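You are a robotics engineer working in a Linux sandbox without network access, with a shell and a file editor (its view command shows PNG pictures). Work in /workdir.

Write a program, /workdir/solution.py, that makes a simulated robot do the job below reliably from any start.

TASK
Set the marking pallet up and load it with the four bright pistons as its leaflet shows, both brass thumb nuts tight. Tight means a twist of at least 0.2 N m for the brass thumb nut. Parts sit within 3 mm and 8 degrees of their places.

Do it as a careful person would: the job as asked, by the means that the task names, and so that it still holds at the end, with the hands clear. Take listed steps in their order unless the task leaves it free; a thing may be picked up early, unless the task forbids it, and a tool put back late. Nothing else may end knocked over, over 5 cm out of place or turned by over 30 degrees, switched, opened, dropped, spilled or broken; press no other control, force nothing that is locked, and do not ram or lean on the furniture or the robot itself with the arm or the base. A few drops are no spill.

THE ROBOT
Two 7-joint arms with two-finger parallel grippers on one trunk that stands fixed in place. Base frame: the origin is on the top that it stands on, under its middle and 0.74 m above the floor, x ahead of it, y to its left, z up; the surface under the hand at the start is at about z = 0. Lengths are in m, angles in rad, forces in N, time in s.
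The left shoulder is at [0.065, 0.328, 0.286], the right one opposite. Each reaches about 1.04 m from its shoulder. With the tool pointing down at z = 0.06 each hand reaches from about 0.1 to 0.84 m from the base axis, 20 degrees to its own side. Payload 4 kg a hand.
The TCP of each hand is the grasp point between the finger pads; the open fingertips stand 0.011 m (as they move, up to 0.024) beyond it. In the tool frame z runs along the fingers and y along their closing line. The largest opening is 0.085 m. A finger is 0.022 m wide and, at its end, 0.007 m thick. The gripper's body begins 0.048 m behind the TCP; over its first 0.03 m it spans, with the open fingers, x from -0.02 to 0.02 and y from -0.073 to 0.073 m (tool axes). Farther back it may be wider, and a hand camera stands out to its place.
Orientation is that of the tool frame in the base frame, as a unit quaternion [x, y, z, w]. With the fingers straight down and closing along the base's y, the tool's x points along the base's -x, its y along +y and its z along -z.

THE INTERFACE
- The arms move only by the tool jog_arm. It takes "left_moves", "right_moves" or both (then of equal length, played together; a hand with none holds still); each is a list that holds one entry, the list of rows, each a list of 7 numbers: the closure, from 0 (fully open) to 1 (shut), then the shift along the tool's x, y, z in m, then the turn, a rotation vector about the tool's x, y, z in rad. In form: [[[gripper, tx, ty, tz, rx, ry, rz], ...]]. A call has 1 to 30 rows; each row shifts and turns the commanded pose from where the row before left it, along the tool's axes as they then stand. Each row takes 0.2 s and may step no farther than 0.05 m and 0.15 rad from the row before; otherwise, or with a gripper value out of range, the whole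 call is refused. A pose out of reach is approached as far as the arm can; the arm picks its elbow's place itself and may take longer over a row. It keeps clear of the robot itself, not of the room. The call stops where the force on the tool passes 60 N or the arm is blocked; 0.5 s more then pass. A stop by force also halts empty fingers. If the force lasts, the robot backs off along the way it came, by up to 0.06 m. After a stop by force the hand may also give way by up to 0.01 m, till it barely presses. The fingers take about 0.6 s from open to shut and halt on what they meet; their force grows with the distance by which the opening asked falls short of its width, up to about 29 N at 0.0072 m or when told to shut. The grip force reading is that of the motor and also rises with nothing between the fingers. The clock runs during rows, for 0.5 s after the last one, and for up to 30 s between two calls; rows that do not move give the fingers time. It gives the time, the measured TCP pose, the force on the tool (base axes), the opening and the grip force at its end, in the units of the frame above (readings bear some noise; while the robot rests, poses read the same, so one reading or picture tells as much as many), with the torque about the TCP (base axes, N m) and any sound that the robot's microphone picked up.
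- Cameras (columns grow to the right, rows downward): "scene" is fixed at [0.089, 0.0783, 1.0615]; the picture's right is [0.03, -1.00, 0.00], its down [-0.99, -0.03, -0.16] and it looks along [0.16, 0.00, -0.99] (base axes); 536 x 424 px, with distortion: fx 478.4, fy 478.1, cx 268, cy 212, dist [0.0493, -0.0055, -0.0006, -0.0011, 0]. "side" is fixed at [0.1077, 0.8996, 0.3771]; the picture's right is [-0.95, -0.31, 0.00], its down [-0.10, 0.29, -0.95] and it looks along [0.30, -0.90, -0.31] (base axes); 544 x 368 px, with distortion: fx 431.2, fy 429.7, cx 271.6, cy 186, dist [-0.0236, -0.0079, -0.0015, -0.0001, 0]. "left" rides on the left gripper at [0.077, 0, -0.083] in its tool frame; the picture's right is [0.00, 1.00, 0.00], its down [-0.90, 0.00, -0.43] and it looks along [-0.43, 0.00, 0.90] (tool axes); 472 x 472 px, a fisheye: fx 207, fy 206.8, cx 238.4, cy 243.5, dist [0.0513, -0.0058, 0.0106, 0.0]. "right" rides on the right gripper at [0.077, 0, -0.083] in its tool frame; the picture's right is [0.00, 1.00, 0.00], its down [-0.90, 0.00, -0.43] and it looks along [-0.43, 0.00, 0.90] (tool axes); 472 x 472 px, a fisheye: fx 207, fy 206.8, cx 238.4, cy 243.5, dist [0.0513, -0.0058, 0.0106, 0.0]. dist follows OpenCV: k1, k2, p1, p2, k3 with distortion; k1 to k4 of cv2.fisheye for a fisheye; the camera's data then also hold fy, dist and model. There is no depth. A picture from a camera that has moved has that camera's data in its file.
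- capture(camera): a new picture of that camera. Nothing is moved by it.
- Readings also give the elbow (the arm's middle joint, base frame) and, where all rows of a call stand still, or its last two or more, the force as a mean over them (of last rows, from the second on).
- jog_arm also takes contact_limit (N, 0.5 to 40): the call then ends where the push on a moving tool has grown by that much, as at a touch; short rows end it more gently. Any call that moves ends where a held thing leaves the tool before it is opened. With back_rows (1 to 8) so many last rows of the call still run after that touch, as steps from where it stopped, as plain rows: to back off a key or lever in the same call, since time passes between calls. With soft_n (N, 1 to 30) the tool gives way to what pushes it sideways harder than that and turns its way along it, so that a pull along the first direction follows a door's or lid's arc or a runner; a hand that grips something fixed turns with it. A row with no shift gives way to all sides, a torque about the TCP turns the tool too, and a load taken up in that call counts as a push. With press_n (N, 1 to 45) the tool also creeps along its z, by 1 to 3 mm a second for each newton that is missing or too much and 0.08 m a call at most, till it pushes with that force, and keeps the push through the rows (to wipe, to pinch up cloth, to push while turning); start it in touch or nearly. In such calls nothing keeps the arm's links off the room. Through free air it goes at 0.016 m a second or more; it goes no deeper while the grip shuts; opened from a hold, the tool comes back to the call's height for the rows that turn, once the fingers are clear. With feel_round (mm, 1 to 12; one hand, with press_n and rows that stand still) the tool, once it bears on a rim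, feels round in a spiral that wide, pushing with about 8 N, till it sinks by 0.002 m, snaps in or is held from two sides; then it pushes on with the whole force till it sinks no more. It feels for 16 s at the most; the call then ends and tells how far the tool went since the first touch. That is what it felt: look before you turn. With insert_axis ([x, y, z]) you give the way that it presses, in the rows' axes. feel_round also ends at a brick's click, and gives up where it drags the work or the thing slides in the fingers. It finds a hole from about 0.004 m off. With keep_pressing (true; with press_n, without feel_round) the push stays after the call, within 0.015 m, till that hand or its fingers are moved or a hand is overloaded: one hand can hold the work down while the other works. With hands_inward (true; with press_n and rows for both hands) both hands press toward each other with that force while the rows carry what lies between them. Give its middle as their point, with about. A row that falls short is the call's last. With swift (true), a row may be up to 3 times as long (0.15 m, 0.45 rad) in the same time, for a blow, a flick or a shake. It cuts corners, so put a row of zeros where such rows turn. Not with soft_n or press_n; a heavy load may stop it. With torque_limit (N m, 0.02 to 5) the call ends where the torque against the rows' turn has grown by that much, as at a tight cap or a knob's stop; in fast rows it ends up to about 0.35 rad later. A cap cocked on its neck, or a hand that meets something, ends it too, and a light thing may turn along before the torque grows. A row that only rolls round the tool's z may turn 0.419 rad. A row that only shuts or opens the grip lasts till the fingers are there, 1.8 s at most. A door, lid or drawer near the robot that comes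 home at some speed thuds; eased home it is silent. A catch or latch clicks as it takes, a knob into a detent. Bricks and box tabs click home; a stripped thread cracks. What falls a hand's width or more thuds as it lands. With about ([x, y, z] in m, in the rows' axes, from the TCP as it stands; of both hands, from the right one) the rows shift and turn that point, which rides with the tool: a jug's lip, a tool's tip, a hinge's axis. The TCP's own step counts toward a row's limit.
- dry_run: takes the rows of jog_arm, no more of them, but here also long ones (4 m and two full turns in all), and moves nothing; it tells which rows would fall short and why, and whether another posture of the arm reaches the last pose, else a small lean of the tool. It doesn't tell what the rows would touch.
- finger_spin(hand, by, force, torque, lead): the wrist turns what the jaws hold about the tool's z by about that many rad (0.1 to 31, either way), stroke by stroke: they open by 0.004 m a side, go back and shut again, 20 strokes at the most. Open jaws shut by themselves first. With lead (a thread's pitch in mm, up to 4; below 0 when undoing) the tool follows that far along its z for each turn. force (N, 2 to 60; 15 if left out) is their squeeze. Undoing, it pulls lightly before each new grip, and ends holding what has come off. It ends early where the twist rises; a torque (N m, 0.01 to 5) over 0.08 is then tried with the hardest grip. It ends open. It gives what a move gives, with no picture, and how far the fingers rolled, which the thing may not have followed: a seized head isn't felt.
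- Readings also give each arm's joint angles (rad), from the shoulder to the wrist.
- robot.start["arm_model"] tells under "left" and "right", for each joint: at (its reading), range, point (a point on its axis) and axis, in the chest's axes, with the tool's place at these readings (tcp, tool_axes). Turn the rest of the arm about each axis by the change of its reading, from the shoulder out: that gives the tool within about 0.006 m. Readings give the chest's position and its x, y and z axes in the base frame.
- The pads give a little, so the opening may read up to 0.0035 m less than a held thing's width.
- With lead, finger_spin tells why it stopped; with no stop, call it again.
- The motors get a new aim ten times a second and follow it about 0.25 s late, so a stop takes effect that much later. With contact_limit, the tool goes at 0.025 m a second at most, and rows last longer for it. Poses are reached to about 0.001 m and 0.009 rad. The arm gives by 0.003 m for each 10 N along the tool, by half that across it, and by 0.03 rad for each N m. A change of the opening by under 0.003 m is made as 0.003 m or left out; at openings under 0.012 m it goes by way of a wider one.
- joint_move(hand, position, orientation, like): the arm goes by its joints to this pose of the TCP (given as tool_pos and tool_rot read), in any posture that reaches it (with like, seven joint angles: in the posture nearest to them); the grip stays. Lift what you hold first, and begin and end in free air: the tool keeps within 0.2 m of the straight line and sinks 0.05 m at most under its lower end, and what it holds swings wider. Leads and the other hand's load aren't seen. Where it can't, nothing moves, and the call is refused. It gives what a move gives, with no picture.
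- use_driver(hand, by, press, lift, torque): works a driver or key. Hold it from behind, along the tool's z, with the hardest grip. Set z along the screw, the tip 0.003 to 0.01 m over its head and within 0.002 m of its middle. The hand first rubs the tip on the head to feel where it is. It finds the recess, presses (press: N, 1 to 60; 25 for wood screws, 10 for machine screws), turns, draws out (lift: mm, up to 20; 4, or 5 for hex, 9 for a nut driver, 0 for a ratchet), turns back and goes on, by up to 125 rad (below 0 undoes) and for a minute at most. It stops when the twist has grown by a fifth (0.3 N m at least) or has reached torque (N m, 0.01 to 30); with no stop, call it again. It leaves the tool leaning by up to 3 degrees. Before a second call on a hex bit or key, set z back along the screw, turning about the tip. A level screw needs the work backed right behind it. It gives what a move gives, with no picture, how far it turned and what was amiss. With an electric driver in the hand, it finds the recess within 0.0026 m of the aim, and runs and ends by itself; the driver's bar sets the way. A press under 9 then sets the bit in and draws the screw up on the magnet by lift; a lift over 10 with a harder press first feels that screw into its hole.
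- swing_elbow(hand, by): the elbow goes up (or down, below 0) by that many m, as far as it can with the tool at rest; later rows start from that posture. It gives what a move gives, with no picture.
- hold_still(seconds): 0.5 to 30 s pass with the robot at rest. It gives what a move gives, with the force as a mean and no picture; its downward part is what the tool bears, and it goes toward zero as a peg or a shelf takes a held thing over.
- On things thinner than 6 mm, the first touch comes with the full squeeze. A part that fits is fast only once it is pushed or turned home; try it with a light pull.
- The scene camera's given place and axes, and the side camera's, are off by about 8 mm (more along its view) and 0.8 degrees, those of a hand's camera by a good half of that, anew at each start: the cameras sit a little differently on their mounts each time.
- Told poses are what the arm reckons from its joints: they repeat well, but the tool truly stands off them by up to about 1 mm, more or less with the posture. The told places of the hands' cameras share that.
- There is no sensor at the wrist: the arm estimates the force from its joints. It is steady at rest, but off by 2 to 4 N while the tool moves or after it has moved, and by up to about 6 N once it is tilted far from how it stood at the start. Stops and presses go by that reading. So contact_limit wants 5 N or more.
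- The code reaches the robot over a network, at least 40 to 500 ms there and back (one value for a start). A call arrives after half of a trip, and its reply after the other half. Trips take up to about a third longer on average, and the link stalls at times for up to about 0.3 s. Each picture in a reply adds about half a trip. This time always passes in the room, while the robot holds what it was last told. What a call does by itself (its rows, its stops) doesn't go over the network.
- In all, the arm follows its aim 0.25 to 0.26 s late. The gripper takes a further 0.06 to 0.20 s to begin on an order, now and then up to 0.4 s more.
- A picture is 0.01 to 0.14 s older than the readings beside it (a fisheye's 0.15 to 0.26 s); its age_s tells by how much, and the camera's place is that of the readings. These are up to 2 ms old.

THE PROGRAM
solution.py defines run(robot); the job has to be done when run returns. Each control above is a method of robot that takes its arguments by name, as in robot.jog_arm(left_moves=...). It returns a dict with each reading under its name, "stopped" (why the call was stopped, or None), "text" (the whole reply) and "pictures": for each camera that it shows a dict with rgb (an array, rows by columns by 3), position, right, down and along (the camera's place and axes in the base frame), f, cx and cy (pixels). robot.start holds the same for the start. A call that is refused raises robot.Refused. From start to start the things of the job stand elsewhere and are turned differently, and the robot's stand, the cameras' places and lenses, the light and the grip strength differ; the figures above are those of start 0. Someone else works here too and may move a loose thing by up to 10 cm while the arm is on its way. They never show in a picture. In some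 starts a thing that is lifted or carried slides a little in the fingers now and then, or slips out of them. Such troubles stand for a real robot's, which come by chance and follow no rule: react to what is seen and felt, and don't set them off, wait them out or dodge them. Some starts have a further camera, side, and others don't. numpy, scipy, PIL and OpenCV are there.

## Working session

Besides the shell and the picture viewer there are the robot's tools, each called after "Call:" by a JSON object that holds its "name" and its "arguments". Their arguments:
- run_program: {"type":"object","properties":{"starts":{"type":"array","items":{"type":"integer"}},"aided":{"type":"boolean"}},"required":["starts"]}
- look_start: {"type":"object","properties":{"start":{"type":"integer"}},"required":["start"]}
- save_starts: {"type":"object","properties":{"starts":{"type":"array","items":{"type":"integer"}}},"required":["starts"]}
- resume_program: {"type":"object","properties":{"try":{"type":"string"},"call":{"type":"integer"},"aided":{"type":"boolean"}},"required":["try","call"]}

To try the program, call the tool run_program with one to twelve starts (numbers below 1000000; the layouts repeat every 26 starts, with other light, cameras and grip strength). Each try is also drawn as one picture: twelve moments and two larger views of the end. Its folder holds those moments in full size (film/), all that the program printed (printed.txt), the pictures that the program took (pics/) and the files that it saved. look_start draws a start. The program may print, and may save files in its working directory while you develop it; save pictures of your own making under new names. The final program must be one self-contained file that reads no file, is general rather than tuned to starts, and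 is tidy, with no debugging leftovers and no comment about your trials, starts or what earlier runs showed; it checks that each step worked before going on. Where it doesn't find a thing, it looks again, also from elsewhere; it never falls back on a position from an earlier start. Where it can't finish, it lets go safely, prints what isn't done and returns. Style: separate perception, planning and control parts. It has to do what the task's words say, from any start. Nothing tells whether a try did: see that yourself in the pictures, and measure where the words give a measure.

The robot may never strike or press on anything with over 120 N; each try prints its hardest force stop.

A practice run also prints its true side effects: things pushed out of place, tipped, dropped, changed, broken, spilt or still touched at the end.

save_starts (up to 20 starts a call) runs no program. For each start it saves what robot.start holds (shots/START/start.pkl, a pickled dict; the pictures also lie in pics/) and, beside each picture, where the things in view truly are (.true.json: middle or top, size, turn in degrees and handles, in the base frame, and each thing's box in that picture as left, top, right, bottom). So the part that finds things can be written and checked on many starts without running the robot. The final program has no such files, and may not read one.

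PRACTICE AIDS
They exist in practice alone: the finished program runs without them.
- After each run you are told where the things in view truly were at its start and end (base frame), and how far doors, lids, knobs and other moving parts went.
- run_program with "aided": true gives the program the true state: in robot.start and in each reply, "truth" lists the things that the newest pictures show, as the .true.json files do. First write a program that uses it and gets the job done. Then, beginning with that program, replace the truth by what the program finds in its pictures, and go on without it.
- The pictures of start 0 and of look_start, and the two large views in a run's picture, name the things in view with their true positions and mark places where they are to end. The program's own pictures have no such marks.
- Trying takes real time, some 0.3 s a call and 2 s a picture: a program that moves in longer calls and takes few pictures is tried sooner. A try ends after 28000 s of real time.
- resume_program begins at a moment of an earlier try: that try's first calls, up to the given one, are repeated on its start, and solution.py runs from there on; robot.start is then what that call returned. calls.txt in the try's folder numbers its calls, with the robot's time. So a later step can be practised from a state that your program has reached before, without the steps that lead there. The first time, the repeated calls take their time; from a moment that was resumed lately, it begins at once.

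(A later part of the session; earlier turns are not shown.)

```bash
cd /workdir && wc -l src/* && cat src/58_scene.py
```

```text
    18 src/00_head.py
   101 src/10_geometry.py
   160 src/15_solid.py
    95 src/20_chain.py
    47 src/25_hand.py
   211 src/30_parts.py
   138 src/40_camera.py
   136 src/45_fit.py
    14 src/47_calibrate.py
   121 src/50_layout.py
   194 src/55_detect.py
    60 src/56_ground.py
   422 src/58_scene.py
   129 src/60_space.py
   327 src/65_planner.py
   152 src/70_arm.py
   163 src/75_scout.py
   334 src/80_handler.py
    79 src/90_job.py
  2901 total
class Scene:
    """What is known of the bench, kept up to date from the hands' pictures."""

    def __init__(self):
        self.views, self.parts, self.leaflets = [], [], []
        self.pallet = self.kit = self.bench_end = self.changed = None
        self.clutter, self.ground = Solid(), Ground()
        self.leads, self.upset, self.begun, self.epoch = [], {PIN}, set(), 0

    def read_layout(self, views):
        """Finds the things that stay where they are; what a picture doesn't show is kept."""
        if self.pallet is None:
            fits = [find_pallet(view) for view in views]
            fit = max(fits, key=lambda f: f.support * min(1, f.counts[0] / 400))
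            if fit.support < 0.6 or fit.counts[0] < 300:
                return
            self.pallet = levelled(fit.frame)
        kit = find_kit(views, self.pallet)
        self.kit = self.kit if kit is None else kit
        self.leaflets = find_leaflets(views) or self.leaflets
        beyond = (self.pallet if self.kit is None else self.kit)[1, 3] + 0.08
        self.bench_end = find_bench_end(views, beyond) or self.bench_end or beyond

    def middle(self):
        """The middle of the work place."""
        return np.mean([frame[:3, 3] for _, frame in self.boards()], axis=0)

    def expect_change(self, point, kind):
        """Notes that things near a point may no longer lie as they were seen, and that a kind may have fallen."""
        self.changed, self.epoch, self.leads = np.array(point) * [1, 1, 0], len(self.views), []
        self.upset.add(kind)

    def boards(self):
        return [(model, frame) for model, frame in ((PALLET, self.pallet), (KIT, self.kit)) if frame is not None]

    def furniture(self):
        things = self.boards() + [(LEAFLET, frame) for frame in self.leaflets]
        return joined(model.solid.moved(frame) for model, frame in things)

    def room(self):
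        """The bench top, the wall behind the leaflets, and the space past the bench's end behind the arm."""
        wall = min([frame[0, 3] for frame in self.leaflets], default=0.55) / MM + 190
        return (block((-1500, 1500), (-2000, 2000), (-200, 0)) + block((wall, 1500), (-2000, 2000), (0, 2000))
                + block((-900, 50), (self.bench_end / MM, 2000), (0, 2000)) + self.stands())

    def stands(self):
        return joined(LEAFLET_STAND.moved(frame) for frame in self.leaflets)

    def obstacles(self, but=None):
        return self.room() + self.furniture() + self.clutter + self.solids(but)

    def solids(self, but=None):
        return joined(part.solid for part in self.parts if part is not but)

    def sight(self, view, but=None):
        """A picture with all that may hide something in it."""
        return view, view.blockers + self.furniture().grown(-0.7 * MM) + self.solids(but).grown(-0.3 * MM)

    def levels_under(self, start, ray, but=None, doubt=0.015):
        """The heights of the tops on which a thing along a ray may stand; the mask plate has holes."""
        plates = [(model.blob.moved(frame), 2 * doubt) for model, frame in self.boards()]
        plates += [(part.solid[1:], np.inf) for part in self.parts if part.kind is MASK and part is not but]
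        levels = [0.0]
        for plate, margin in plates:
            centre, axes, half = plate.centre[0], plate.axes[0], plate.half[0]
            point = start + ray * (centre[2] + half[2] + 0.02 - start[2]) / ray[2]
            inside = np.min((half - np.abs((point - centre) @ axes))[:2])
            if inside > -doubt:
                levels = [centre[2] + half[2]] + levels * int(inside < margin)
        return levels

    def stands_firm(self, kind, frame, known):
        """Whether a level pose is at one of a kind's places, or else stands on or in the top under it."""
        if any(norm((self.pallet @ goal - frame)[:3, 3] * [1, 1, 0.5]) < 0.006 for goal in kind.goals):
            return True
        feet = frame[2, 3], apply(frame, kind.model.hull)[:, 2].min()
        levels = self.levels_under(apply(frame, kind.look(tilt_of(frame)).middle), -Z, known, 0.003)
        return np.abs(np.subtract.outer(feet, levels)).min() < 1.5 * MM

    def loose(self, kind):
        return [part for part in self.parts if part.kind is kind and part.goal is None]

    def missing(self, kind):
        return sum(part.kind is kind and part.trusted for part in self.parts) < len(kind.goals)

    def hints(self, kinds, near):
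        """Points worth a close look for some kinds, the best first, each with the doubtful part there, if any."""
        colours = {kind.model.colour for kind in kinds}
        hints = [(part.score, part.kind.model.colour, part.middle, part)
                 for part in self.parts if part.kind in kinds and not part.trusted]
        hints += [(LIKELY, colour, point, None) for colour, point in self.leads if colour in colours]
        hints = [(score - 0.3 * norm(point - near), *rest, point, part) for score, *rest, point, part in hints]
        return [(point, part) for worth, colour, point, part in sorted(hints, key=lambda hint: -hint[0])
                if worth > LIKELY or colour in BRIGHT]

    def open_goals(self, kind):
        return [goal for goal in kind.goals if all(part.goal is not goal for part in self.parts)]

    def next_kind(self):
        """The kind of the leaflet's first step that is still to do."""
        return next((kind for kind in STEPS if self.open_goals(kind)), None)

    def claim_goal(self, part):
        """Counts a part as seated if it is seen in one of its open places; a pin has to pass through a tab too."""
        for goal in self.open_goals(part.kind):
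            distance, angle = part.kind.mismatch(part.frame, self.pallet @ goal)
            if (part.score > LIKELY and distance < 0.0025 and angle < 0.12
                    and (part.kind is not PIN or norm(self.tab_offset(goal)) < 0.0025)):
                part.goal = goal
                self.begun.add(part.kind)

    def notice_seated(self, part):
        """Counts a part that shows in its place as seated; a nut counts only once it is felt to be tight."""
        if part.kind is not NUT:
            self.claim_goal(part)

    def stud_under(self, part):
        """The place of the stud on which a nut sits that is still to be tightened, if it does."""
        for goal in self.open_goals(NUT) if part.kind is NUT and not part.fallen else ():
            offset = (part.frame - self.pallet @ goal)[:3, 3]
            if norm(offset[:2]) < 0.008 and offset[2] > -0.004:
                return goal
        return None

    def strays(self):
        """Loose parts that lie on the pallet."""
        plate = PALLET.solid[:1].moved(self.pallet)
        return [part for part in self.parts if part.goal is None and part.score > LIKELY
                and plate.distance(part.middle * [1, 1, 0] + 0.01 * Z) < 0.002]

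    def witnesses(self, part, view):
        """The sharpest earlier pictures that show a place from other sides than this one does."""
        point, chosen = part.middle, [view]
        earlier = [v for v in self.views[part.since:] if v is not view and v.pixel_size(point) < 2.2 * MM]
        for other in sorted(earlier[-40:], key=lambda v: v.pixel_size(point)):
            if (all(unit(point - other.eye) @ unit(point - v.eye) < 0.97 for v in chosen)
                    and other.sees(point) and other.blockers.entry(other.eye, point) > 1):
                chosen.append(other)
        return chosen[1:3]

    def refine(self, part, view, known=None):
        """A part fitted to a picture, and to earlier ones as far as they agree."""
        kind, model = part.kind, part.model
        reaches = (9, 6) * (model in kind.looks[:1]) + (4, 3, 2, 1.5)
        sights = [self.sight(v, known) for v in [view] + self.witnesses(part, view)]
        frame = part.frame
        fit = fit_edges(model, frame, sights[:1], part.spread, reaches)
        if fit.supports[0] > 0.35 and len(sights) > 1:
            joint = fit_edges(model, fit.frame if part.spread is STEADY else frame, sights, part.spread, reaches)
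            if joint.supports[0] > fit.supports[0] - 0.08:
                fit = joint
        strain = 0.0
        if part.spread is STEADY:
            middle = apply(fit.frame, model.middle)
            strain = 0.3 * ramp(abs(middle[2] - part.middle[2]), 0.003, 0.007)
            fit.frame = turned(fit.frame, swing(fit.frame[:3, :3] @ frame[2, :3], Z), middle)
            fit.frame[2, 3] = frame[2, 3]
            strain += 0.3 * (not self.stands_firm(kind, fit.frame, known))
        elif fit.supports[0] > 0.35:
            fit = self.rested(model, fit, sights[:len(fit.supports)], known)
        agreeing = sum(max(0, support - 0.4) for support in fit.supports[1:])
        score = fit.supports[0] + 0.15 * agreeing + 0.03 * (part.spread is STEADY) - strain
        if kind in PISTONS:
            score = piston_score(kind, fit.frame, sights, score)
        if kind is SLEEVE:
            outline, _ = match_outlines(view, model, fit.frame[None], sights[0][1], self.lookalikes("dark", known))
            score *= ramp(outline[0], 0.15, 0.6)
        if tilt_of(fit.frame) > FALLEN:
            score -= 0.2 * ramp(abs(self.clearance(model, fit.frame, known)), 0.003, 0.01)
        return Part(kind, fit.frame, part.spread, score, part.since, view.pixel_size(part.middle), None, fit.counts[0])

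    def orient(self, part, view, known=None):
        """Settles what a part's outline leaves open: where a piston's bore points, which end of the key is its top."""
        model, point = part.kind.model, part.middle
        if part.kind is KEY and part.fallen and label_contrast(part.frame, view) < 0:
            part.frame = turned(part.frame, turn(part.frame[:3, 1], np.pi), point)
        if part.kind in PISTONS and not part.fallen:
            views = [v for v in self.views[part.since:] if v.sees(point) and v.blockers.entry(v.eye, point) > 1]
            views.sort(key=lambda v: -norm(np.cross(unit(v.eye - point), part.frame[:3, 2])) / v.pixel_size(point))
            sights = [self.sight(v, known) for v in views[:8]]
            sights = [s for s in sights if fit_edges(model, part.frame, [s], STEADY, ()).support > 0.4]
            angle, part.bore = bore_angle(part.kind, part.frame, sights)
            part.frame = part.frame @ flat_pose(0, 0, 0, angle * (part.bore > 0))

    def clearance(self, model, frame, known):
        """How far a thing in this pose would float over all that could bear it, or else sink into it."""
        firm = joined(p.solid for p in self.parts if (p.goal is not None or p.kind is MASK) and p is not known)
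        return (self.room() + self.furniture() + firm).distance(apply(frame, model.hull)).min()

    def rested(self, model, fit, sights, known):
        """A fit slid along the line of sight till it touches what lies under it, if the pictures agree."""
        view = sights[0][0]
        ray = unit(apply(fit.frame, model.middle) - view.eye)
        lowest = apply(fit.frame, model.hull)[:, 2].min()
        drop = min((level - lowest for level in self.levels_under(view.eye, ray, known)), key=abs)
        again = fit_edges(model, shifted(fit.frame, ray * drop / ray[2]), sights, (3, 3, 0.2, 1.5, 1.5, 5), (2, 1.5))
        return again if again.support > fit.support - 0.04 else fit

    def seats_near(self, kind, view, ray):
        """The open places of a kind that lie along a ray."""
        frames = [self.pallet @ goal for goal in self.open_goals(kind)]
        return [frame for frame in frames
                if norm(np.cross(apply(frame, kind.model.middle) - view.eye, ray)) < kind.model.blob_radius]

    def guesses(self, kind, tilts, view, ray, known):
        """Poses of a kind, at some tilts, whose outlines match what is seen along a ray."""
        fallen, (_, blockers) = tilts[0] > 0, self.sight(view, known)
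        model, turns = kind.look(math.radians(tilts[0])), resting_turns(kind, tilts)
        levels = self.levels_under(view.eye, ray, known)
        frames = np.concatenate([resting_poses(model, turns, view, ray, level) for level in levels])
        matches = match_outlines(view, model, frames, blockers, self.lookalikes(model.colour, known))
        seats = self.seats_near(kind, view, ray) if kind in (self.next_kind(), *self.begun) and not fallen else []
        return best_outlines(kind, *matches, 10 if fallen else 4) + [(SURE, frame) for frame in seats]

    def identify(self, view, ray, colour, known=None, tracked=None):
        """The part of this colour that best explains what is seen along a ray, if any does.

        Of two poses that fit alike, the one that accounts for more edges is the better. A kind that
        nothing has upset is taken to be fallen only if it fits much better so. On the crowded
        pallet a slender part may also be propped up half way.
        """
        kinds = [kind for kind in STEPS if kind.model.colour == colour and self.open_goals(kind)]
        found, since = [tracked] * bool(tracked), known.since if known else self.epoch
        attitudes = [(tilts, kind) for kind in kinds for tilts in kind.attitudes]
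        if np.isfinite(PALLET.bulk.moved(self.pallet).grown(0.01).entry(view.eye, view.eye + ray)):
            attitudes += [((45,), kind) for kind in kinds if kind in SLENDER]
        for tilts, kind in sorted(attitudes, key=lambda pair: pair[0]):
            fallen = tilts[0] > 0
            if fallen and kind not in self.upset and any(part.score > CERTAIN for part in found):
                continue
            for i, (outline, frame) in enumerate(self.guesses(kind, tilts, view, ray, known)):
                rests = np.abs(frame[2, :3]).max() > 0.999 or kind.is_round
                for spread in [STEADY] * int(rests) + [LEANING] * int(not rests or fallen and i < 2):
                    part = self.refine(Part(kind, frame, spread, since=since), view, known)
                    part.score = 0.75 * part.score + 0.25 * outline - fallen * (0.03 if kind in self.upset else 0.1)
                    found.append(part)
        found = [part for part in found if part.score > LIKELY]
        return max(found, default=None, key=lambda part: part.score * (
            1 + part.edges / max(other.edges for other in found if other.kind is part.kind)))

    def lookalikes(self, colour, but=None):
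        """Known things that show the same colour."""
        solid = joined(part.solid for part in self.parts if part is not but and part.kind.model.colour == colour)
        if colour in SEATS:
            solid += joined(rod(41, (0, 1), x, y) for x, y in SEATS[colour]).moved(self.pallet)
        return solid

    def unexplained(self, view, colour, but=None):
        """Rays through the middles of the patches of a colour that nothing known accounts for."""
        mask = (view.layer(colour) * view.unblocked() > 0.5).astype(np.uint8)
        rays = view.rays(np.stack([columns, rows], axis=-1))
        spots = view.eye + rays * (-view.eye[2] / np.minimum(rays[:, 2:], -0.3))
        beyond = 0.0 if colour == "dark" else 0.06
        keep = (rays[:, 2] < -0.3) & (spots[:, 1] < self.bench_end + beyond)
        keep &= (spots[:, 0] > -0.04 - 2 * beyond) & (spots[:, 0] < 0.8)
        hiding = self.lookalikes(colour, but) + self.stands()
        hiding += self.furniture() if colour == "silver" else Solid()
        if colour == "dark":
            hiding += joined(solid.moved(frame) for model, frame in self.boards() for _, solid in model.paints[1:])
            hiding += joined(part.solid for part in self.loose(MASK))
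        keep[keep] = np.isinf(hiding.grown(2 * MM).entry(view.eye, spots[keep]))
        mask[rows[~keep], columns[~keep]] = 0
        _, _, stats, centres = cv2.connectedComponentsWithStats(mask)
        radii = [kind.model.blob_radius for kind in STEPS if kind.model.colour == colour]
        found = []
        for area, ray in zip(stats[1:, cv2.CC_STAT_AREA], view.rays(centres[1:])):
            grain = view.pixel_size(view.eye + ray * (0.02 - view.eye[2]) / ray[2])
            if grain < 2.4 * MM and 0.4 * min(radii) < grain * math.sqrt(area) < 2.6 * max(radii):
                found.append(ray)
        return found

    def in_sight(self, view, part):
        _, blockers = self.sight(view, part)
        points = apply(part.frame, part.model.blob.grown(-MM).hull().reshape(-1, 3))
        points = points[points[:, 2] >= np.median(points[:, 2]) - MM]
        clear = view.sample(view.unblocked(), view.project(points)) > 0.99
        return np.mean(clear & (blockers.entry(view.eye, points) > 1)) > 0.75

    def update(self, view, focus=None, enough=np.inf):
        """Checks the loose parts in a new picture and looks for missing ones.

        The part in focus is identified afresh, unless it fits well enough where it was.
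        """
        self.views.append(view)
        for part in [p for p in self.parts if p.goal is None]:
            if part is focus:
                self.recheck(part, view, enough, False)
            elif view.pixel_size(part.middle) < max(MM, 0.8 * part.grain) and self.in_sight(view, part):
                self.recheck(part, view, CERTAIN if part.spread is STEADY else np.inf, part.score > SURE)
        self.find_missing(view)
        fixed = self.furniture() + self.stands()
        self.ground.note(view, fixed + joined(part.solid for part in self.parts if part.trusted))
        self.clutter = self.ground.clutter(self.bench_end, fixed + self.solids())

    def find_missing(self, view):
        """Adds the missing parts that a picture shows; a bright patch that matches none is kept as a lead."""
        self.leads = [(colour, point) for colour, point in self.leads if self.solids().distance(point) > 0.015]
        for colour in dict.fromkeys(kind.model.colour for kind in STEPS if self.missing(kind)):
            for ray in self.unexplained(view, colour):
                part = self.identify(view, ray, colour)
                if part and (self.solids() + self.stands()).distance(part.middle) > 2 * MM:
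                    self.orient(part, view)
                    self.parts.append(part)
                    self.notice_seated(part)
                elif not part and colour in BRIGHT:
                    self.leads.append((colour, view.eye + ray * (0.02 - view.eye[2]) / ray[2]))
        self.parts = [part for part in self.parts if part.trusted or self.missing(part.kind)]

    def recheck(self, part, view, enough, spared):
        """Fits a part anew; one that isn't confirmed is forgotten, or only doubted if it is to be spared."""
        seen = self.refine(part, view, part)
        if seen.score < enough:
            colour, ray = part.kind.model.colour, unit(part.middle - view.eye)
            if seen.score < SURE:
                patches = [other for other in self.unexplained(view, colour, part)
                           if norm(np.cross(other, part.middle - view.eye)) < 0.025]
                ray = max(patches, key=ray.dot, default=ray)
            seen = self.identify(view, ray, colour, part, seen) or seen
        if seen.score > LIKELY:
            self.orient(seen, view, part)
            vars(part).update(vars(seen))
            self.notice_seated(part)
        elif spared:
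            part.score = SURE
        else:
            self.parts.remove(part)

    def check_seated(self, views):
        """Forgets the seated parts that these pictures should show in their places and don't."""
        for part in [p for p in self.parts if p.goal is not None]:
            sights = [self.sight(view, part) for view in views if self.in_sight(view, part)]
            if sights:
                fits = [fit_edges(part.kind.model, shifted(part.frame, lift * MM * Z), sights, SEATED, (4, 3, 2, 1.5))
                        for lift in (0, 5, 10)]
                best = max(fits, key=lambda fit: fit.support + 0.08 * (fit is fits[0]))
                distance, _ = part.kind.mismatch(best.frame, self.pallet @ part.goal)
                if (max(best.supports) + FAINT * (part.kind in PISTONS) < LIKELY
                        or distance > 0.003 and best.support > FAIR):
                    self.parts.remove(part)

    def loaded_pallet(self):
        """The pallet and what is seated on it as one model, for the load hides many of the pallet's own edges."""
        paints, bulk = list(PALLET.paints), PALLET.bulk
        for part in [p for p in self.parts if p.goal is not None]:
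            frame = inverse(self.pallet) @ part.frame
            if part.kind in PISTONS:
                bulk += part.kind.model.solid.moved(frame).grown(MM)
            else:
                paints += [(colour, solid.moved(frame)) for colour, solid in part.kind.model.paints]
        return Model(paints, PALLET.marks, PALLET.spacing / MM, bulk)

    def fit_pallet(self, model, view, frame, reaches):
        loose = joined(part.solid for part in self.parts if part.goal is None).grown(0.5 * MM)
        return fit_edges(model, frame, [(view, view.blockers + loose)], (4, 4, 0.4, 0.1, 0.1, 2), reaches)

    def follow_pallet(self, view):
        """Fits the pallet in a new picture; small differences are mostly the arm's errors and count only in part."""
        model = self.loaded_pallet()
        fit = self.fit_pallet(model, view, self.pallet, (3, 2, 1.5, 1.5))
        if fit.counts[0] > 60 and fit.support < FAIR:
            anew = levelled(find_pallet(view).frame)
            anew = anew @ flat_pose(0, 0, 0, np.pi * (anew[:, 0] @ self.pallet[:, 0] < 0))
            fits = [self.fit_pallet(model, view, frame, (6, 4, 3, 2, 1.5)) for frame in (self.pallet, anew)]
            fit = max([fit] + [f for f in fits if f.counts[0] > 60], key=lambda f: f.support)
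        if fit.counts[0] > 60 and fit.support > FAIR:
            distance, _ = gap(fit.frame, self.pallet)
            moved = distance > 1.5 * MM and fit.support > self.fit_pallet(model, view, self.pallet, ()).support + 0.2
            self.set_pallet(between(self.pallet, fit.frame, 1.0 if moved else 0.4 * min(1, MM / distance)))

    def set_pallet(self, frame):
        frame = levelled(frame)
        for part in self.parts:
            if part.goal is not None:
                part.frame = frame @ inverse(self.pallet) @ part.frame
        self.pallet = frame

    @staticmethod
    def find_held(view, kind, grip, tool, hold):
        """Where a held part sits in the tool's axes; it may have slid down or swung between the pads."""
        sights, fits, pivot = [(view, view.blockers)], [], apply(hold, grip.centre)
        axes, lean = swing(tool[:3, 2], -Z) @ tool[:3, :3], np.pi - tilt_of(tool)
        for swung in (0, -7, 7, -16, 16, -28, 28):
            guess = tool @ turned(hold, turn(Y, math.radians(swung)), pivot)
            spread = (0.35 + lean, 0.5, 1.5, 0.3, 3 if swung else 0.7, 1.5)
            for slid in (0, 3, 6, 10):
                fit = fit_edges(kind.model, shifted(guess, -slid * MM * Z), sights, spread, (4, 3, 2, 1.5), axes)
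                if not fits or fit.support > 0.7 or not swung and fit.support > FAIR:
                    fits.append((fit.support - 0.05 * bool(slid) - 0.08 * bool(swung), fit))
            best = max(fits, key=lambda option: option[0])[1]
            if best.support > (CERTAIN if swung else LIKELY):
                break
        return Fit(inverse(tool) @ best.frame, best.supports, best.counts)

    def find_seated(self, view, kind, frame, known=None):
        """A part at the pose in which it was put down."""
        fit = fit_edges(kind.model, frame, [self.sight(view, known)], SEATED, (3, 2, 1.5))
        score, spread = fit.support + FAINT * (kind in PISTONS), STEADY if tilt_of(frame) < 0.1 else LEANING
        return Part(kind, fit.frame, spread, score, len(self.views), view.pixel_size(frame[:3, 3]))

    def spigot_at(self, goal):
        """The seated spigot whose tab belongs over one of the pins' places."""
        spigots = [part for part in self.parts if part.kind in SPIGOTS and part.goal is not None]
        return next((part for part in spigots if norm((part.goal - goal)[:2, 3]) < 0.05), None)

    def tab_offset(self, goal):
        """How far the hole in a spigot's tab is from the pallet's hole under a pin's place."""
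        spigot = self.spigot_at(goal)
        if spigot is None:
            return np.ones(3)
        return (apply(spigot.frame, np.array(TAB_HOLE) * MM) - apply(self.pallet, goal[:3, 3])) * [1, 1, 0]

    def follow_tab(self, view, goal):
        """Fits the turn of the spigot at a pin's place, which is free till it is pinned."""
        part = self.spigot_at(goal)
        seat, sights = self.pallet @ part.goal, [self.sight(view, part)]
        guesses = [part.kind.twin(seat, part.frame, True), *(seat @ pose(matrix=turn(Z, np.radians(range(-35, 36, 7)))))]
        fits = [fit_edges(part.kind.model, guess, sights, (0.3, 0.3, 0.2, 0.1, 0.1, 4), (4, 3, 2, 1.5))
                for guess in guesses]
        best = max(fits, key=lambda fit: fit.support + 0.04 * (fit is fits[0]))
        if best.support > LIKELY:
            part.frame = best.frame
```

```bash
cd /workdir && cat src/55_detect.py
```

```text
# ======================================================================================
# Perception: the loose parts
# ======================================================================================

SEATED, STEADY, LEANING = (0.6, 0.6, 0.4, 0.3, 0.3, 3), (6, 6, 0.6, 0.7, 0.7, 10), (6, 6, 6, 9, 9, 9)
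LIKELY, FAIR, SURE, CERTAIN = 0.5, 0.56, 0.65, 0.8
FAINT = 0.2    # allowed for a piston, which hardly stands out against the pallet
STAMP, SLACK, FALLEN = 30, 7, 0.7


@dataclass(eq=False)
class Part:
    """A part as last seen.

    since is the first picture that can show it lying like this, grain the size of a pixel on it,
    edges how many of them were in sight, and bore how plainly a piston's pin bore was seen.
    """

    kind: Kind
    frame: np.ndarray
    spread: tuple
    score: float = 0.0
    since: int = 0
    grain: float = 1.0
    goal: np.ndarray = None
    edges: float = 0.0
    bore: float = 0.0

    @property
    def model(self):
        return self.kind.look(tilt_of(self.frame))

    @property
    def middle(self):
        return apply(self.frame, self.model.middle)

    @property
    def fallen(self):
        return tilt_of(self.frame) > FALLEN

    @property
    def trusted(self):
        """A fallen part has so many ways to match that it counts only when seen from near."""
        return (self.goal is not None or self.score > SURE and self.grain < 1.2 * MM
                or self.score > CERTAIN and not self.fallen)

    @property
    def solid(self):
        return self.kind.model.solid.moved(self.frame)


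def resting_turns(kind, tilts):
    """The ways in which a kind can lie at the given tilts, as far as its outline tells them apart."""
    yaws = np.radians(np.arange(0, 360, 15))
    rolls = [0.0] if kind.is_round else np.radians(np.arange(0, 360 / kind.symmetry, 45))
    turns = []
    for tilt in tilts:
        if tilt % 180:
            turns += [turn(Z, yaws) @ turn(X, math.radians(tilt)) @ turn(Z, roll) for roll in rolls]
        else:
            own = yaws[:1] if kind.is_round else yaws[:len(yaws) // kind.symmetry]
            turns.append(turn(Z, own) @ turn(X, math.radians(tilt)))
    return np.concatenate(turns)


def resting_poses(model, turns, view, ray, level):
    """Poses in which a model, turned in the given ways, rests on a level with its coloured middle on a ray."""
    heights = level - (turns[:, 2] @ model.hull.T).min(axis=1)
    in_hole = (turns[:, 2, 2] > 0.999) & (heights > level + MM) & (level > 0)
    turns = np.concatenate([turns, turns[in_hole]])
    heights = np.concatenate([heights, np.full(in_hole.sum(), level)])
    middles = turns @ model.middle
    points = view.eye + ray * ((heights + middles[:, 2] - view.eye[2]) / ray[2])[:, None]
    return pose(points - middles, turns)


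def match_outlines(view, model, frames, blockers, lookalikes):
    """Slides the outline of each pose over the model's colour; gives scores and shifted poses."""
    middles = apply(frames, [model.middle])[:, 0]
    along, reach = unit(middles[0] - view.eye), np.median(norm(middles - view.eye))
    across = swing(-Z, along)[:, :2].T
    cell = model.blob_radius / (STAMP / 2 - 3.5)
    steps = (np.arange(STAMP + 2 * SLACK) - (STAMP - 1) / 2 - SLACK) * cell
    cells = view.eye + reach * along + steps[:, None, None] * across[1] + steps[:, None] * across[0]
    known = view.sees(cells) & (blockers.entry(view.eye, cells) > 1)
    known &= np.isinf(lookalikes.entry(view.eye, cells))
    member = view.sample(view.layer(model.colour), view.project(cells)) * known
    rays = apply(frames, model.blob.hull().reshape(-1, 3)) - view.eye
    corners = (rays @ across.T) * (reach / cell / (rays @ along))[..., None] + (STAMP - 1) / 2
    stamps = np.zeros((len(frames), 2, STAMP, STAMP), np.uint8)
    for (inside, band), pieces in zip(stamps, np.round(corners * 16).astype(np.int32).reshape(len(frames), -1, 32, 2)):
        for points in pieces:
            middle = points.mean(axis=0)
            points = points - 7 * unit(points - middle)
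            cv2.fillConvexPoly(inside, cv2.convexHull(points.astype(np.int32)), 1, cv2.LINE_8, 4)
        band[:] = cv2.dilate(inside, np.ones((5, 5), np.uint8)) - inside
    stamps = stamps.reshape(-1, STAMP * STAMP).astype(np.float32)
    windows = np.lib.stride_tricks.sliding_window_view(np.float32([member, known]), (STAMP, STAMP), (1, 2))
    coloured, seen = np.moveaxis((stamps @ windows.reshape(-1, STAMP * STAMP).T).reshape(len(stamps), 2, -1), 1, 0)
    share = coloured / np.maximum(seen, 0.75 * stamps.sum(axis=1)[:, None] + 1)
    scores = share[0::2] - share[1::2]
    rows, columns = np.divmod(scores.argmax(axis=1), 2 * SLACK + 1)
    rays = along * reach + cell * np.stack([columns - SLACK, rows - SLACK], axis=-1) @ across
    found = view.eye + rays * ((middles[:, 2] - view.eye[2]) / rays[:, 2])[:, None]
    return scores.max(axis=1), shifted(frames, found - middles)


def best_outlines(kind, scores, frames, count):
    """The best matching poses that differ from each other."""
    chosen = []
    for i in np.argsort(-scores)[:60]:
        if len(chosen) == count or scores[i] < max(0.35, scores.max() - 0.2):
            break
        turns = [kind.mismatch(frames[i], other, kind.is_round)[1] for _, other in chosen]
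        heights = [abs(frames[i, 2, 3] - other[2, 3]) for _, other in chosen]
        if all(angle > 0.35 or height > 8 * MM for angle, height in zip(turns, heights)):
            chosen.append((scores[i], frames[i]))
    return chosen


def side_darkness(kind, frame, sights):
    """How dark the side of a standing piston is; where it is hardly in sight, that is left in doubt."""
    ring, values = circle(kind.width / 2, 0 * Z, Z, 3 * MM)[0], [np.full(6, 0.57)]
    middles = apply(frame, np.outer([0.2, 0.35, 0.5, 0.65], kind.model.middle))
    for view, blockers in sights:
        facing = ring[np.sum(unit(view.eye - frame[:3, 3] - ring) * unit(ring), axis=1) > 0.25]
        points = (middles[:, None] + facing).reshape(-1, 3)
        points = points[view.sees(points) & (blockers.entry(view.eye, points) > 1)]
        values.append(view.sample(view.layer("dark"), view.project(points)))
    return np.concatenate(values).mean()


def piston_score(kind, frame, sights, score):
    """The score of a piston's edges, weighed by what tells its ends apart; only another job's pistons are dark."""
    model = kind.look(tilt_of(frame))
    if model is kind.looks[0]:
        depth = max(groove_depth(kind, frame, *sight) for sight in sights)
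        too_far = ramp(sights[0][0].pixel_size(frame[:3, 3]) / MM, 1.15, 1.4)
        return score * max(0.9 * too_far, ramp(depth, 0.01, 0.03)) + 0.35 * ramp(depth, 0.01, 0.06)
    other, flipped = kind.look(np.pi - tilt_of(frame)), frame @ pose(kind.model.middle, turn(X, np.pi))
    lead = max((rim_support(model, frame, *sight) - rim_support(other, flipped, *sight) for sight in sights), key=abs)
    if model is kind.model:
        return score * ramp(lead, -0.05, 0.3)
    return score * ramp(lead, -0.1, 0.1) * ramp(side_darkness(kind, frame, sights), 0.7, 0.45)


def rim_support(model, frame, view, blockers):
    """How plainly the upper end of a standing piston shows the rim of its bowl, or of its hollow skirt."""
    edges = find_edges(view, model, frame, blockers, 1.5)
    on_rim = norm(edges.points - apply(frame, model.middle)) < 0.95 * model.blob_radius
    on_rim &= np.abs(apply(inverse(frame), edges.points)[:, 2] - model.middle[2]) < MM
    return edges.hits()[on_rim].sum() / (on_rim.sum() + 3)


def groove_depth(kind, frame, view, blockers):
    """How much darker than their neighbourhood a lying piston's ring grooves are; that tells its ends apart."""
    height = kind.model.middle[2]
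    ring = circle(kind.width / 2, 0 * Z, Z, 2 * MM)[0]
    ring = ring[unit(view.eye - apply(frame, ring)) @ frame[:3, :3] * unit(ring) @ np.ones(3) > 0.4]
    heights = np.linspace(-1.5, 1.5, 7)[:, None, None] * MM + (GROOVES[:, None] + [-0.052, 0, 0.052]) * height
    points = apply(frame, ring + heights[..., None, None] * Z)
    clear = (view.sees(points) & (blockers.entry(view.eye, points) > 1)).all(axis=2)
    below, on, above = np.moveaxis(view.sample(view.layer("shade"), view.project(points)), 2, 0)
    depth = np.clip(on - np.maximum(below, above), -0.2, 0.2)
    return np.max(np.sum(depth * clear, axis=(1, 2)) / (np.sum(clear, axis=(1, 2)) + 5))


def bore_angle(kind, frame, sights):
    """The turn about a piston's axis that lays its pin bore on the darkest spot of its side."""
    mark = kind.model.marks[-1]
    centre = mark.points.mean(axis=0)
    rim = (mark.points - centre)[np.abs(mark.points - centre)[:, 2] < 4 * MM]
    inside, beside = centre + np.vstack([0.6 * rim, 0.25 * rim]), centre + rim * [1.45, 1, 1]
    angles = np.radians(np.arange(0, 360, 2.0))
    turned_frames = frame @ pose(matrix=turn(Z, angles))
    evidence = np.zeros(len(angles))
    for view, blockers in sights:
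        points = [apply(turned_frames, p) for p in (inside, beside)]
        dark, light = (view.sample(view.layer("shade"), view.project(p)).mean(axis=1) for p in points)
        middles = points[0].mean(axis=1)
        facing = np.sum(unit(view.eye - middles) * turned_frames[:, :3, 1], axis=1)
        clear = (view.sees(points[1]) & (blockers.entry(view.eye, points[1]) > 1)).all(axis=1)
        size = np.clip(facing * 5 * MM / view.pixel_size(middles) - 0.5, 0, 3)
        evidence += clear * size * (np.minimum(dark - light, 1.2) - 0.25)
    evidence = ndimage.gaussian_filter1d(evidence.reshape(2, -1).sum(axis=0), 1.5, mode="wrap")
    return wrap(angles[np.argmax(evidence)], np.pi), evidence.max()


def label_contrast(frame, view):
    """How much lighter the key's visible face is at its top, where the lettering is, than at its foot."""
    side = math.copysign(3, (view.eye - frame[:3, 3]) @ frame[:3, 1])
    halves = [np.stack(np.meshgrid(np.arange(-8, 9), side, np.arange(low, low + 13)), axis=-1) for low in (4, 23)]
    foot, top = (view.sample(view.layer("shade"), view.project(apply(frame, h * MM))).mean() for h in halves)
    return foot - top
```

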